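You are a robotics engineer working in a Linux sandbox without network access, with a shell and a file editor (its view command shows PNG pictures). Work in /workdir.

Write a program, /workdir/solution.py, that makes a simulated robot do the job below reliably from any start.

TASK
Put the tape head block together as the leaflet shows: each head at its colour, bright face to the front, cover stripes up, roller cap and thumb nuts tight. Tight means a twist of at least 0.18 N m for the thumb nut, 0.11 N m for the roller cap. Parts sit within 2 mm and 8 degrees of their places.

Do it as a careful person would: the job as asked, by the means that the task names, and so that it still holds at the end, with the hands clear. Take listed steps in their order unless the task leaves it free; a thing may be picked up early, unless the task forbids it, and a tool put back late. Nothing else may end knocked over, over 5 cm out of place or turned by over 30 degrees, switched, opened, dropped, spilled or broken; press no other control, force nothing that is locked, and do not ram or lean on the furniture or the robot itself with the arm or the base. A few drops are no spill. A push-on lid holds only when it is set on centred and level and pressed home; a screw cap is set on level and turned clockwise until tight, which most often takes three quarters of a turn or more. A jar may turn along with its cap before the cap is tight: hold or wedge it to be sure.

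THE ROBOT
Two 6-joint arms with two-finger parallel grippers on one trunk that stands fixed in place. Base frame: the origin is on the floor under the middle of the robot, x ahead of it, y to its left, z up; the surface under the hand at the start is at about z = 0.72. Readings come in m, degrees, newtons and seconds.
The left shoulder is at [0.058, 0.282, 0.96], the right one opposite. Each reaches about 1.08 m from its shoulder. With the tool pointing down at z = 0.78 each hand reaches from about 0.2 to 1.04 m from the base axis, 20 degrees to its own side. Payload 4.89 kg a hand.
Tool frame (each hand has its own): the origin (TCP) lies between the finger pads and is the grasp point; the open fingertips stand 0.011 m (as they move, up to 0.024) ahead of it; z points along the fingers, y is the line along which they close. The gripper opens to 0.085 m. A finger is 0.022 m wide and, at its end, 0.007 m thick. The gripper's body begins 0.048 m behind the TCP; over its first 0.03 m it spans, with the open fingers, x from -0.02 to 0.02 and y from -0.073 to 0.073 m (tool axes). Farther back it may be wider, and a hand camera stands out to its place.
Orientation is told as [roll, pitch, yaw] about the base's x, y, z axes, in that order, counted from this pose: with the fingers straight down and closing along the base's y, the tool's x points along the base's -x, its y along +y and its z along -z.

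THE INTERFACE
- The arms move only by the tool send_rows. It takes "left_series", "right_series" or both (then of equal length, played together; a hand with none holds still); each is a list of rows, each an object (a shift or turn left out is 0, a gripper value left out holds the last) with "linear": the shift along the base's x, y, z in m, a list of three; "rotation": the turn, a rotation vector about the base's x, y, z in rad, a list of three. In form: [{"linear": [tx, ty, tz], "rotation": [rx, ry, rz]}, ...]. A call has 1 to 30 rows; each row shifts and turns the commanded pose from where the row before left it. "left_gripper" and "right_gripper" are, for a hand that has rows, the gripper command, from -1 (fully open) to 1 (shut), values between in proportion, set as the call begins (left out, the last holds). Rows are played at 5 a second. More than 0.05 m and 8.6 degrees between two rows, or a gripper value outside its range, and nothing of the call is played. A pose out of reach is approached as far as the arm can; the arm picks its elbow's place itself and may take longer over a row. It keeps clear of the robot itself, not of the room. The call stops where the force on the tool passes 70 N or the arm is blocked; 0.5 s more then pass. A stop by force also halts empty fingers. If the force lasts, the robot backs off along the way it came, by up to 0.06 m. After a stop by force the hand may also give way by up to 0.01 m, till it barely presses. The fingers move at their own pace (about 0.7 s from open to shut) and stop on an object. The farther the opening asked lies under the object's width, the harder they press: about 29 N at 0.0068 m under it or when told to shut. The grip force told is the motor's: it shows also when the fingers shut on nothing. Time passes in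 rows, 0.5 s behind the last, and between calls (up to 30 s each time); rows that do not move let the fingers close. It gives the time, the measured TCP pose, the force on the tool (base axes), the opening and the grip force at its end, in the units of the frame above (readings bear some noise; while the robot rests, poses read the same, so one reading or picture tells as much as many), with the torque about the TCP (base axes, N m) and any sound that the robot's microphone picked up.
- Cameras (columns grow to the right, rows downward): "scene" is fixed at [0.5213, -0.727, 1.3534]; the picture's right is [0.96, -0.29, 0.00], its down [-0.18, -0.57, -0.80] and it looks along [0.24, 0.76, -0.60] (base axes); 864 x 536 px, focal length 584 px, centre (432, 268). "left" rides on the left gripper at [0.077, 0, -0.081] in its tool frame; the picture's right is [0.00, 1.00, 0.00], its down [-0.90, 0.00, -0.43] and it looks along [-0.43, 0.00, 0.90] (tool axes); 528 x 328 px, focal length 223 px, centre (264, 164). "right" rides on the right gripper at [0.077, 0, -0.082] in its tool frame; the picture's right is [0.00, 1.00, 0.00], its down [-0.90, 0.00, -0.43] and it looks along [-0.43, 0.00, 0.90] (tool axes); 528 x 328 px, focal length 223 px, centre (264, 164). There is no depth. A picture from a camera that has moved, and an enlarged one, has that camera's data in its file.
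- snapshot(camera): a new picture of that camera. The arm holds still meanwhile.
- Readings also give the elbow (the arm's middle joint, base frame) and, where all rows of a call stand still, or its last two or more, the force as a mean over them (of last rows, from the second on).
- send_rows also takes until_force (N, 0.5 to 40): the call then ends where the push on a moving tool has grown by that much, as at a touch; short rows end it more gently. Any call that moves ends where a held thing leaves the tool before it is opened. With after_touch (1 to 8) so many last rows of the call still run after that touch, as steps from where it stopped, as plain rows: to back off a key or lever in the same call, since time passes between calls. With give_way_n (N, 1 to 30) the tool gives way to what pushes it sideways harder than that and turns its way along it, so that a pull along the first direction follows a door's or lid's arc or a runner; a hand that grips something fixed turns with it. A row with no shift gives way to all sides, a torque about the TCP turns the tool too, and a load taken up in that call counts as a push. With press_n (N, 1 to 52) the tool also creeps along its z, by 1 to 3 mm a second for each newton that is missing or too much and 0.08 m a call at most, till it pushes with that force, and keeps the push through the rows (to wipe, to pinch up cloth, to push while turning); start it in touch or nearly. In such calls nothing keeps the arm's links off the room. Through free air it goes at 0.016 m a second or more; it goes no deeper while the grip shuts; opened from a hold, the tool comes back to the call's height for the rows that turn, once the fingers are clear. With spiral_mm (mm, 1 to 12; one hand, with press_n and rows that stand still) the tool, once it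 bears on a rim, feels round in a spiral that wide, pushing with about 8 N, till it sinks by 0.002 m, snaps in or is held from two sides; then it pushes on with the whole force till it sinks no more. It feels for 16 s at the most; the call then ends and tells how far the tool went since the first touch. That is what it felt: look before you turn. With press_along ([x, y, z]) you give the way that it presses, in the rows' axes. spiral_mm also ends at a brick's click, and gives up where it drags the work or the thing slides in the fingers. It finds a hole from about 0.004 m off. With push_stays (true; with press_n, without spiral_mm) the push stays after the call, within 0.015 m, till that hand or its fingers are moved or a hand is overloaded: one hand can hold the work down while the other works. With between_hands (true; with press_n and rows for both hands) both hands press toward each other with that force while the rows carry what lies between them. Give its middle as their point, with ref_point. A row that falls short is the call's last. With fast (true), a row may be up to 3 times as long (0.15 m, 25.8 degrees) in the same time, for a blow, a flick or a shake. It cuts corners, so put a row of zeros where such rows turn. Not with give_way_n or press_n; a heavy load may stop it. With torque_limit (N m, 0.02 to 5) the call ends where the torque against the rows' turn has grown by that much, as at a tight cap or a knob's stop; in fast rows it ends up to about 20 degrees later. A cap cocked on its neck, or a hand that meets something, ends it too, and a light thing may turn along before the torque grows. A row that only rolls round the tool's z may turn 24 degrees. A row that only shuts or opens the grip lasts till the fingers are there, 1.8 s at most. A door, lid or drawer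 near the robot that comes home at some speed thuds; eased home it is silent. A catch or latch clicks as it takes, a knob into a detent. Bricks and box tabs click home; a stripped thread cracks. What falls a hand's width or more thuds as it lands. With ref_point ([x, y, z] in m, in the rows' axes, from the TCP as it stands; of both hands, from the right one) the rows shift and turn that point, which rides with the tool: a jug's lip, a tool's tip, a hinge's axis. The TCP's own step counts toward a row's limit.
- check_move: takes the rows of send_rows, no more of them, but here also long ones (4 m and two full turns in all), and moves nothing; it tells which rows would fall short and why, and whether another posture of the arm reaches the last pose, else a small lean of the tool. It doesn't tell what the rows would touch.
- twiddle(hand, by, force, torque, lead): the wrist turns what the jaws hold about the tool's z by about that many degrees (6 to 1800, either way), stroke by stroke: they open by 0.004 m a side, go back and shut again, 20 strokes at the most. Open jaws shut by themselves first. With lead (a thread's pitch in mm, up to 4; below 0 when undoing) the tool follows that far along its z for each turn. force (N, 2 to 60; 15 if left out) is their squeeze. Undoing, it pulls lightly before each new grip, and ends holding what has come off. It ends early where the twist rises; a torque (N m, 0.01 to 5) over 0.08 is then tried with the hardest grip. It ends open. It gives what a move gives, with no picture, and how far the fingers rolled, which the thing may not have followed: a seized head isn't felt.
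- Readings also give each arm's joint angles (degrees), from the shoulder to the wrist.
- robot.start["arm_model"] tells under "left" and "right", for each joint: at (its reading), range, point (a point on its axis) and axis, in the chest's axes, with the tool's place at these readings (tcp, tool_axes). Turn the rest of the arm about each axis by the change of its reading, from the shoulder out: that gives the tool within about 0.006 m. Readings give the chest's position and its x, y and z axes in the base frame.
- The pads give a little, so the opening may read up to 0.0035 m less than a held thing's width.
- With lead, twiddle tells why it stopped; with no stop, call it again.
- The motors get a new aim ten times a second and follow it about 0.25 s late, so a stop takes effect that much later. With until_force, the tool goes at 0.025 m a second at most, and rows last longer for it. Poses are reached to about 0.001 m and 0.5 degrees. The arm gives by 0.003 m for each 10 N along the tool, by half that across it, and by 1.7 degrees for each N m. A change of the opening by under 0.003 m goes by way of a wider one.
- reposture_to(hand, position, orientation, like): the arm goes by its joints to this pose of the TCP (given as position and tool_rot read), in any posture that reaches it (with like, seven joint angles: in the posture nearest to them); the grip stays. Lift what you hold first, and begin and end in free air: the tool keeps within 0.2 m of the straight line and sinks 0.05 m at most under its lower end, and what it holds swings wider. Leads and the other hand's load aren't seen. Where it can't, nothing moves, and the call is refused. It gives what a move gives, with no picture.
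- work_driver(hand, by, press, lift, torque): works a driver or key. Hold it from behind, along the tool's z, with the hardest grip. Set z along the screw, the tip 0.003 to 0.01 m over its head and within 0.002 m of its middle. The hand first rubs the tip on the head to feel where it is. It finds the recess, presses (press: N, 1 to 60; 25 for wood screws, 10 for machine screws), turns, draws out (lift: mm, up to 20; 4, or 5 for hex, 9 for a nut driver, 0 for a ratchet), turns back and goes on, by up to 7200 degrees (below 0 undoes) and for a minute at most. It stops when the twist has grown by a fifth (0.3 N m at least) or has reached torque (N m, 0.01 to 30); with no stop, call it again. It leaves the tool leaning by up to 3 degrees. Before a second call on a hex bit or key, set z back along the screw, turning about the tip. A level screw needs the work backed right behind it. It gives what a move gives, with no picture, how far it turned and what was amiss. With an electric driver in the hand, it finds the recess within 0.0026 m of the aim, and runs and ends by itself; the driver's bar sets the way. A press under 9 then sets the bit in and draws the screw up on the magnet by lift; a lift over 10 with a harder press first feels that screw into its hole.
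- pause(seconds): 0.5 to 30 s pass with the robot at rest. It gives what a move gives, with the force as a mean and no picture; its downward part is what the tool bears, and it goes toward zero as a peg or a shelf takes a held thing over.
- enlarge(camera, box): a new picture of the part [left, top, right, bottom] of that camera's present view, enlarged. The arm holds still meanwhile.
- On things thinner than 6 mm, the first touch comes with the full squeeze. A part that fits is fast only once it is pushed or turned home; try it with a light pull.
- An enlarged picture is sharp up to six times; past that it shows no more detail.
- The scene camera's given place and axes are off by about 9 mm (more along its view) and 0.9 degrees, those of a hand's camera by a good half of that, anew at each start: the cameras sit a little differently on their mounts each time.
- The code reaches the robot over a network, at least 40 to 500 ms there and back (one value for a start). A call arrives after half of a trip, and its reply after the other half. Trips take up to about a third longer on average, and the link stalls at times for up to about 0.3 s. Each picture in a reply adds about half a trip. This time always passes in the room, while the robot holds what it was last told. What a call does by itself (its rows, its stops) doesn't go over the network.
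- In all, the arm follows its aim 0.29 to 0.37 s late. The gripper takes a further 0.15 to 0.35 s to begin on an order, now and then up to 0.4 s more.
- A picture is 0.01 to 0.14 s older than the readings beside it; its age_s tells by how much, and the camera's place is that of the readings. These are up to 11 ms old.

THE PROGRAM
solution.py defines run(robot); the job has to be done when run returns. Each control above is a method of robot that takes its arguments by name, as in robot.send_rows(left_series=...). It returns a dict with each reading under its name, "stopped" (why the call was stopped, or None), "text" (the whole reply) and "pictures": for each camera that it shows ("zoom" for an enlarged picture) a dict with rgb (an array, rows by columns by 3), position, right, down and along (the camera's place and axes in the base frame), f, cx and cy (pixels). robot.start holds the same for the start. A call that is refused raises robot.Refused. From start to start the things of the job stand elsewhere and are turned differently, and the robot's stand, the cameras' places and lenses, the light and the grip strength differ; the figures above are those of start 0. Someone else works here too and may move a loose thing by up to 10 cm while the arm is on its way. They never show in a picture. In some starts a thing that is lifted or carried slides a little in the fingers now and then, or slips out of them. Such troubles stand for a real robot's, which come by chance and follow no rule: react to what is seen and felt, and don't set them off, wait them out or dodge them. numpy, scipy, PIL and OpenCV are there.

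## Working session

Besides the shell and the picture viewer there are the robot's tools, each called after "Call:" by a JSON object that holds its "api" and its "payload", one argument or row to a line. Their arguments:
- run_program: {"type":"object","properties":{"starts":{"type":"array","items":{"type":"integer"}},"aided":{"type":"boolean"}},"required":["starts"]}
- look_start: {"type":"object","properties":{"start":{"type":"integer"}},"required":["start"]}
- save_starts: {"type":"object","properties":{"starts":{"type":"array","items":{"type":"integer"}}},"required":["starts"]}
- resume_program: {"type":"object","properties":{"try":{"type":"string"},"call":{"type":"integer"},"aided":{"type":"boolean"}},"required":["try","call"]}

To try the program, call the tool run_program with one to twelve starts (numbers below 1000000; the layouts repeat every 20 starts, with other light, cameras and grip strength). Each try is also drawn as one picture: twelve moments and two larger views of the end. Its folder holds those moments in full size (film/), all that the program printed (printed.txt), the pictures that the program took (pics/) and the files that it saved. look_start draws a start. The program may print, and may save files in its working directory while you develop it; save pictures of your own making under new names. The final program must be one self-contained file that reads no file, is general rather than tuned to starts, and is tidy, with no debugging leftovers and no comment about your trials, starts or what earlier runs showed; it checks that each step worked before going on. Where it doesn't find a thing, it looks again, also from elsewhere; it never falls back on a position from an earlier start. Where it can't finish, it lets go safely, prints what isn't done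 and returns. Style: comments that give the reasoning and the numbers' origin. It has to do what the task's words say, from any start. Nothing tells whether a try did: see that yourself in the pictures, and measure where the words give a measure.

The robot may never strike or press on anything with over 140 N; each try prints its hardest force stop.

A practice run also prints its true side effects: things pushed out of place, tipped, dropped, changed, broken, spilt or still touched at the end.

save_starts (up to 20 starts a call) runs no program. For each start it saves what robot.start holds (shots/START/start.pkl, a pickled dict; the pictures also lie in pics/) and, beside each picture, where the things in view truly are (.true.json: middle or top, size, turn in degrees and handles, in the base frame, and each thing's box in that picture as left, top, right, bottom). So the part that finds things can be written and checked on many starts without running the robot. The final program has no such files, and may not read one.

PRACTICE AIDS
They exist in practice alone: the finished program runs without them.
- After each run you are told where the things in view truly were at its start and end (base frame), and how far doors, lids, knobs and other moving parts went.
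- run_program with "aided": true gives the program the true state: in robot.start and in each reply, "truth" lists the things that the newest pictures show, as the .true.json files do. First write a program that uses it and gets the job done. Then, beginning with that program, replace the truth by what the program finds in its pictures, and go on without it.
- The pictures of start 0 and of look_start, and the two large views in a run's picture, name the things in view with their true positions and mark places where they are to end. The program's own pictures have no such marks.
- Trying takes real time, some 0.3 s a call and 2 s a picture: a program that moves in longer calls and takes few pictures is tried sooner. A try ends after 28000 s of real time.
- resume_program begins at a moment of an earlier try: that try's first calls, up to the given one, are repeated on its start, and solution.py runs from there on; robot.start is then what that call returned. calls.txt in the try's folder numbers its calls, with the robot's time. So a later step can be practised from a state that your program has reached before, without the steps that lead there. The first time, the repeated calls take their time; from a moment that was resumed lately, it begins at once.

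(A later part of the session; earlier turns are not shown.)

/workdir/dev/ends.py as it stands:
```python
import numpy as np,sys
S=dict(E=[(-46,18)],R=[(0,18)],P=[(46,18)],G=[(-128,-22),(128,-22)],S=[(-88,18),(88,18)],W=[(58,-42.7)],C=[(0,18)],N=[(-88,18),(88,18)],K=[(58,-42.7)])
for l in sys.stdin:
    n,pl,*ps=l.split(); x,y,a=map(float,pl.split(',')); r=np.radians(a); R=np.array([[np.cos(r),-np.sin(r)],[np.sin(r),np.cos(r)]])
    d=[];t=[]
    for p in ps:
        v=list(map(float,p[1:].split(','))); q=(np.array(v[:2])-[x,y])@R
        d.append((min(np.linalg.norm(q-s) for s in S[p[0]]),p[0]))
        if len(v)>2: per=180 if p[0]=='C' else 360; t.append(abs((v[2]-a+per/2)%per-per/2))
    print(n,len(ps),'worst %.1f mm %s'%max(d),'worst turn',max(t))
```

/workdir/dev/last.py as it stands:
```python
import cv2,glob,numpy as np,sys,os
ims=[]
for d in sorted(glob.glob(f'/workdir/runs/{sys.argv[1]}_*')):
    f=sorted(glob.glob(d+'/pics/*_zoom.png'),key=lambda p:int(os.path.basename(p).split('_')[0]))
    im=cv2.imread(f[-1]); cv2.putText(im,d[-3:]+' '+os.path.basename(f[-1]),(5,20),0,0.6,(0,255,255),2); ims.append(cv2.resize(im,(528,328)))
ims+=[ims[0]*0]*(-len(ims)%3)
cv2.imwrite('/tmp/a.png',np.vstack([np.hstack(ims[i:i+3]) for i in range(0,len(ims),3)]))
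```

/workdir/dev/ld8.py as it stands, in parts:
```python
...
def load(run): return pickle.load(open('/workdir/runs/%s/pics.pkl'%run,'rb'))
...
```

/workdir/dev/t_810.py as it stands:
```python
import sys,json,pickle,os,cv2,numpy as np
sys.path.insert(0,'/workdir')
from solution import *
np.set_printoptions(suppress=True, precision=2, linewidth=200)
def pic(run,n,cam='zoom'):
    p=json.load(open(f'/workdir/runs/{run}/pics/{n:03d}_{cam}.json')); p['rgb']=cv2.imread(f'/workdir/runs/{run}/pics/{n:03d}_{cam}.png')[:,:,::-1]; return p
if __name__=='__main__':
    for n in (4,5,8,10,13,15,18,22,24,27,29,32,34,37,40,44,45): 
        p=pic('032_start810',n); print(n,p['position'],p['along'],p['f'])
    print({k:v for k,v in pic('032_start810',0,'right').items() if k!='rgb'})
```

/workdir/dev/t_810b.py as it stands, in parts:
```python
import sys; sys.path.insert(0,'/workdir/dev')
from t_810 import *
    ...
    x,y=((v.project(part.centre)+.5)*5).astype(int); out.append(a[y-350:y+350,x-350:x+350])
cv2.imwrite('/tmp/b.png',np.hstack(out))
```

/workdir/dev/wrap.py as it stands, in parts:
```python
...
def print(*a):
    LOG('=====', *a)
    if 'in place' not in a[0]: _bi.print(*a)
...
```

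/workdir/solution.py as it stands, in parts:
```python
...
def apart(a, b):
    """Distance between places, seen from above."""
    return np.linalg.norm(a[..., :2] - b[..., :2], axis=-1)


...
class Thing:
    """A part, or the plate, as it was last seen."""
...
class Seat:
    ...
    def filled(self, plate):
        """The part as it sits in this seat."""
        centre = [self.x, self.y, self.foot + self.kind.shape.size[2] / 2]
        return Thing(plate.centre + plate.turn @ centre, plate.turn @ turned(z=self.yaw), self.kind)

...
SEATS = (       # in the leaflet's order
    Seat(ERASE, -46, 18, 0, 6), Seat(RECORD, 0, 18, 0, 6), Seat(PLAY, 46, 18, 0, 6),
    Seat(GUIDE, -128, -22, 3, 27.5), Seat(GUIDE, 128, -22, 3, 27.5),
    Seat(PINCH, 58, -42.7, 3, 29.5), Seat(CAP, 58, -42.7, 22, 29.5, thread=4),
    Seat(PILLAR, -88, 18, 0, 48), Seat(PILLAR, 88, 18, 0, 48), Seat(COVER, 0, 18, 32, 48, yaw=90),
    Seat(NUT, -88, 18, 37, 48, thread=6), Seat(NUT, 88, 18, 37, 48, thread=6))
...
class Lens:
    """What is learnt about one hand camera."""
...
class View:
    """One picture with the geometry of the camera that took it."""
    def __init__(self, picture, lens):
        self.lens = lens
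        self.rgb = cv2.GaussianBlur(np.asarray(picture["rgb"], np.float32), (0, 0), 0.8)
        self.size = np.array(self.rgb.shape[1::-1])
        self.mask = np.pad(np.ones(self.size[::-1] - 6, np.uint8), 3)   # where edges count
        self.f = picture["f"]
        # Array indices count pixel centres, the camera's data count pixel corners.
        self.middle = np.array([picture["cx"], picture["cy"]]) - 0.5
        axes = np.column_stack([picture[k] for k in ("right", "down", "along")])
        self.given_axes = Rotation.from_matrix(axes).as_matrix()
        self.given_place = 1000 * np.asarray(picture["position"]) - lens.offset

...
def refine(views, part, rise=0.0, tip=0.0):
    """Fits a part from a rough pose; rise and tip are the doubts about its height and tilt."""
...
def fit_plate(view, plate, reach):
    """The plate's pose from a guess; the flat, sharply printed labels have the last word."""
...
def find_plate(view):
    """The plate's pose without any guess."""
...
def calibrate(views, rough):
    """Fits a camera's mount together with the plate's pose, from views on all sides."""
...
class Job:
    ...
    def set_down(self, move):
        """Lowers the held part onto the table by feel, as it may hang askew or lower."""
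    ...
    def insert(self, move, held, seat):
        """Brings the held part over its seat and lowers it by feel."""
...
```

```bash
cd /workdir && cat > /tmp/u.py <<'E'
import sys,importlib; sys.path.insert(0,'/workdir/dev')
from t_810 import pic,pickle,np
from types import SimpleNamespace as NS
err,white,c,t=pickle.load(open('/tmp/l810.pkl','rb'))
for name in ('final_v2','final_v3'):
    m=importlib.import_module(name); lens=m.Lens(np.zeros(3),err,white)
    views=iter([m.View(pic('032_start810',n),lens) for n in (537,539)])
    j=object.__new__(m.Job); j.plate=m.Thing(c,t); j.loose=[]; j.doubtful=[]; j.done=list(m.SEATS[:-1])
    j.vain=[m.Thing(np.array([550,0,729.]),np.eye(3),m.PINCH)]
    j.hand=NS(travel=lambda p:0,feel=lambda *a:True,load=NS(width=26),set_fingers=lambda w:0,look_from=lambda *a:next(views))
    j.set_down(NS(pose=np.zeros(6),goal=m.Thing(np.array([550,0,727.]),np.eye(3),m.NUT)))
    print(name,'accepted',len(j.loose),'doubtful',len(j.doubtful))
E
python3 /tmp/u.py
python3 dev/ends.py <<'E'
810 751,78,-20 E714,110,-20 R757,95,-20 P801,80,-20 G865,14 S675,125 G623,101 S841,65 W791,18 C757,95,160 N675,125 N840,65 K791,18
920 742,45,13 E693,51,13 R738,61,14 P783,72,13 G871,52 S652,42 G622,-6 S824,82 W809,16 C739,62,-167 N652,42 K808,16
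921 714,3,-92 E734,48,-92 R733,2,-92 P732,-43,-92 G689,-124 S735,91 G696,132 S730,-85 W669,-53 C732,2,88 N735,91 N730,-85 K670,-53
922 689,131,-90 E707,177,-90 P707,85,-90 G668,3 S707,43 G667,259 S708,219 W647,73 C708,131,-90 N707,219 N707,43 K646,73
925 766,-112,11 E718,-103,12 R763,-94,10 P808,-86,12 G896,-110 S850,-78 G645,-157 S677,-111 W831,-143 C763,-95,10 N676,-110 N849,-78 K831,-144
926 727,40,173 E770,16,173 R724,23,173 P679,28,173 G603,78 S812,12 G856,46 S637,33 W675,90 C725,23,-7 N812,12 N637,33 K674,90
927 720,76,-177 E768,61,-177 R721,57,-177 P675,56,-177 G592,91 S810,64 G847,105 S633,53 W660,116 C721,58,3 N809,63 K660,116
930 752,79,-20 E715,111,-20 P801,80,-19 G864,15 S674,125 G624,101 S840,66 W792,19 C757,96,161 N675,125 N840,66 K792,19
932 732,67,-166 E781,59,-166 R736,49,-167 P692,39,-166 G603,59 S822,70 G852,118 S651,28 W666,95 C736,49,-167 N822,70 N651,29 K666,95
935 747,58,-170 E796,48,-170 R750,41,-170 P705,32,-170 G618,57 S663,25 G869,102 S837,55 W683,90 C749,40,-170 N837,55 N664,25 K683,90
937 764,42,76 E736,1,76 R745,46,76 P757,91,75 G816,160 S725,-39 G754,-88 W820,87 C745,45,76 N725,-39 N767,131 K819,87
938 756,3,-170 E805,-7,-170 R759,-15,-170 P714,-23,-169 G626,2 S846,1 G879,47 S673,-30 W691,35 C758,-14,-170 N846,1 N673,-30 K691,35
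E
cat > /tmp/v.py <<'E'
import sys,glob; sys.path.insert(0,'/workdir/dev')
from t_810 import *
ims=[]
for s,what,p in ((920,'nut',(824,82,792)),(927,'nut',(633,53,792)),(922,'record',(707,131,761)),(930,'record',(758,96,761)),(937,'pillar',(767,131,764))):
    run=f'033_start{s}'; best=[]
    for f in glob.glob(f'/workdir/runs/{run}/pics/*_zoom.json'):
        j=json.load(open(f)); d=np.array(p)-1000*np.array(j['position'])
        if j['f']<1100: continue
        u=np.array([j['cx'],j['cy']])+j['f']*np.array([d@j['right'],d@j['down']])/(d@j['along'])
        best.append((np.linalg.norm(u-[264,164]),int(os.path.basename(f)[:3])))
    n=min(best)[1]; im=cv2.resize(pic(run,n)['rgb'][:,:,::-1].copy(),(528,328)); cv2.putText(im,f'{s} {what} {n}',(5,20),0,0.6,(0,255,255),2); ims.append(im)
ims.append(ims[0]*0)
cv2.imwrite('/tmp/b.png',np.vstack([np.hstack(ims[:3]),np.hstack(ims[3:])]))
E
python3 /tmp/v.py; python3 dev/last.py 033; cmp solution.py runs/033_start938/solution.py && echo same
```

```text
final_v2 accepted 0 doubtful 1
final_v3 accepted 1 doubtful 0
810 12 worst 1.3 mm G worst turn 0.0
920 11 worst 1.5 mm R worst turn 1.0
921 12 worst 1.7 mm P worst turn 0.0
922 11 worst 1.0 mm S worst turn 0.0
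925 12 worst 1.2 mm K worst turn 1.0
926 12 worst 1.2 mm R worst turn 0.0
927 11 worst 1.8 mm S worst turn 0.0
930 11 worst 1.8 mm S worst turn 1.0
932 12 worst 1.7 mm G worst turn 1.0
935 12 worst 1.2 mm C worst turn 0.0
937 11 worst 2.0 mm C worst turn 1.0
938 12 worst 1.3 mm C worst turn 1.0
same
```

View /tmp/b.png

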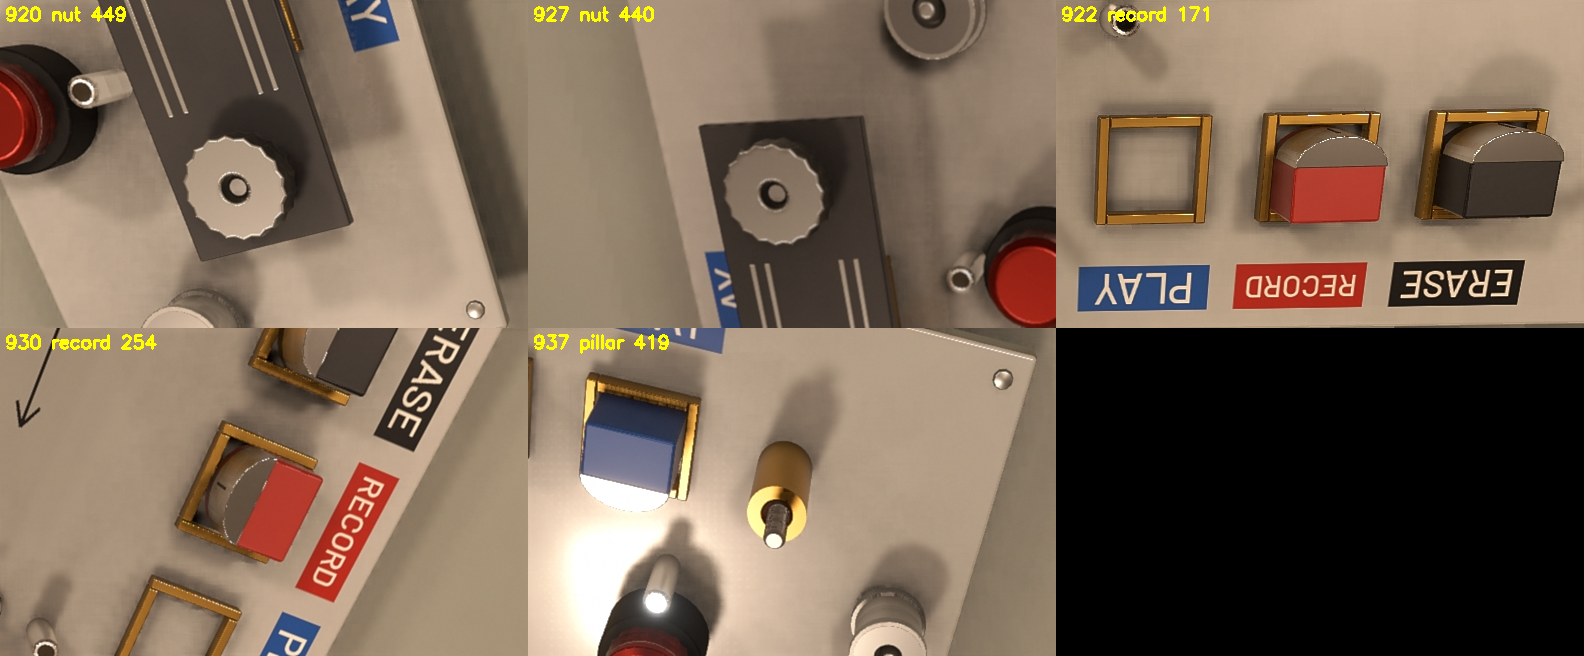

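View /tmp/a.png

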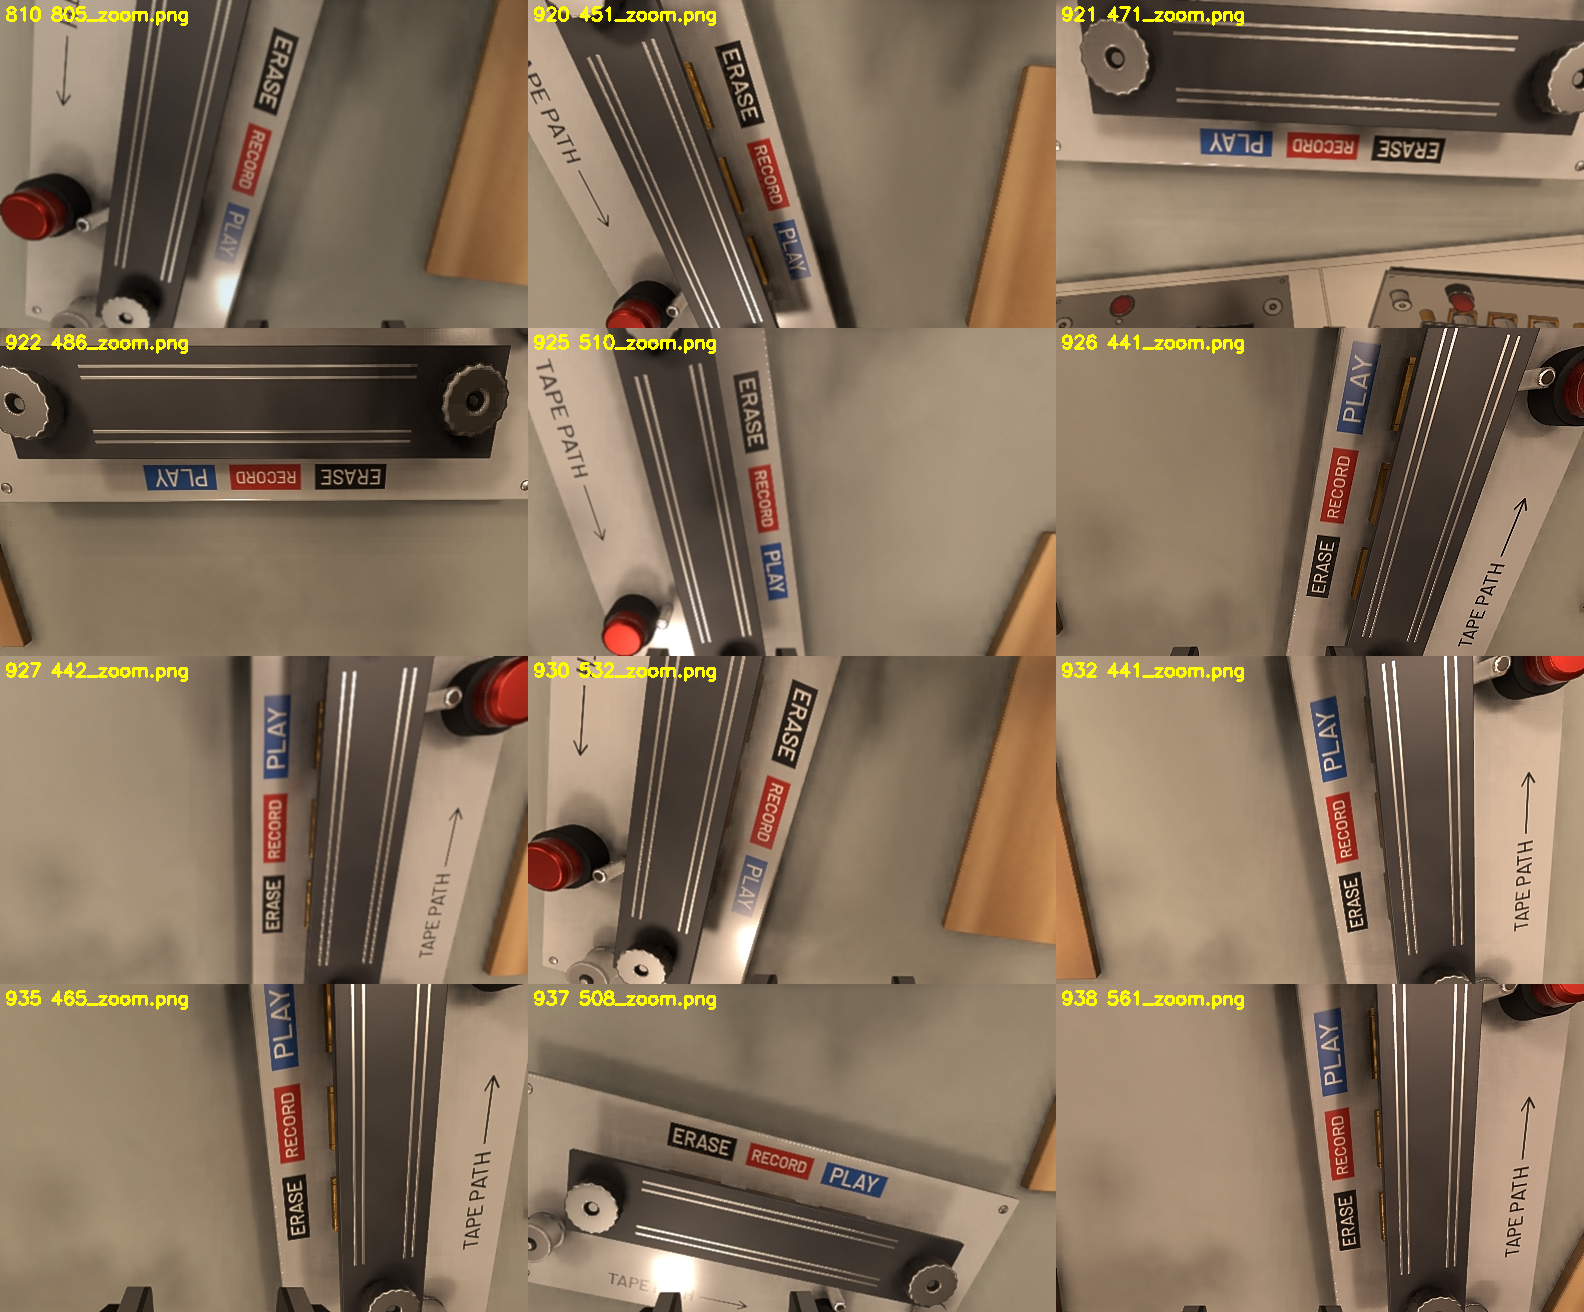

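```bash
cd /workdir && cat > /tmp/w.py <<'E'
import sys,glob; sys.path.insert(0,'/workdir/dev')
from t_810 import *
run='033_start937'
ns=sorted(int(os.path.basename(f)[:3]) for f in glob.glob(f'/workdir/runs/{run}/pics/*_zoom.json'))
print(ns[:15],ns[-4:])
for side,cal in (('left',ns[:7]),('right',ns[7:14])):
    lens=Lens(np.zeros(3))
    plate=calibrate([View(pic(run,n),lens) for n in cal[1:]],find_plate(View(pic(run,cal[0]),lens)))
    V=[View(pic(run,n),lens) for n in ns[-3:]]
    p=fit_plate(V[-1],plate,3); goal=SEATS[9].filled(p); c=refine(V[-1:],goal)
    print(side,'cal q%.2f'%plate.quality,'plate',p.centre-plate.centre,'q%.2f'%p.quality,'cover off',c.centre-goal.centre,'%.2f mm'%apart(c.centre,goal.centre),'q%.2f'%c.quality)
E
python3 /tmp/w.py; cmp solution.py dev/final_v3.py && echo same
```

```text
[4, 5, 8, 10, 13, 15, 18, 22, 23, 26, 29, 31, 34, 36, 39] [492, 504, 506, 508]
left cal q0.99 plate [ 0.23 -0.6   0.  ] q0.30 cover off [-0.13 -1.99  0.  ] 2.00 mm q0.26
right cal q0.98 plate [-0.22  0.35  0.  ] q1.00 cover off [-0.87 -0.73  0.  ] 1.13 mm q0.48
same
```

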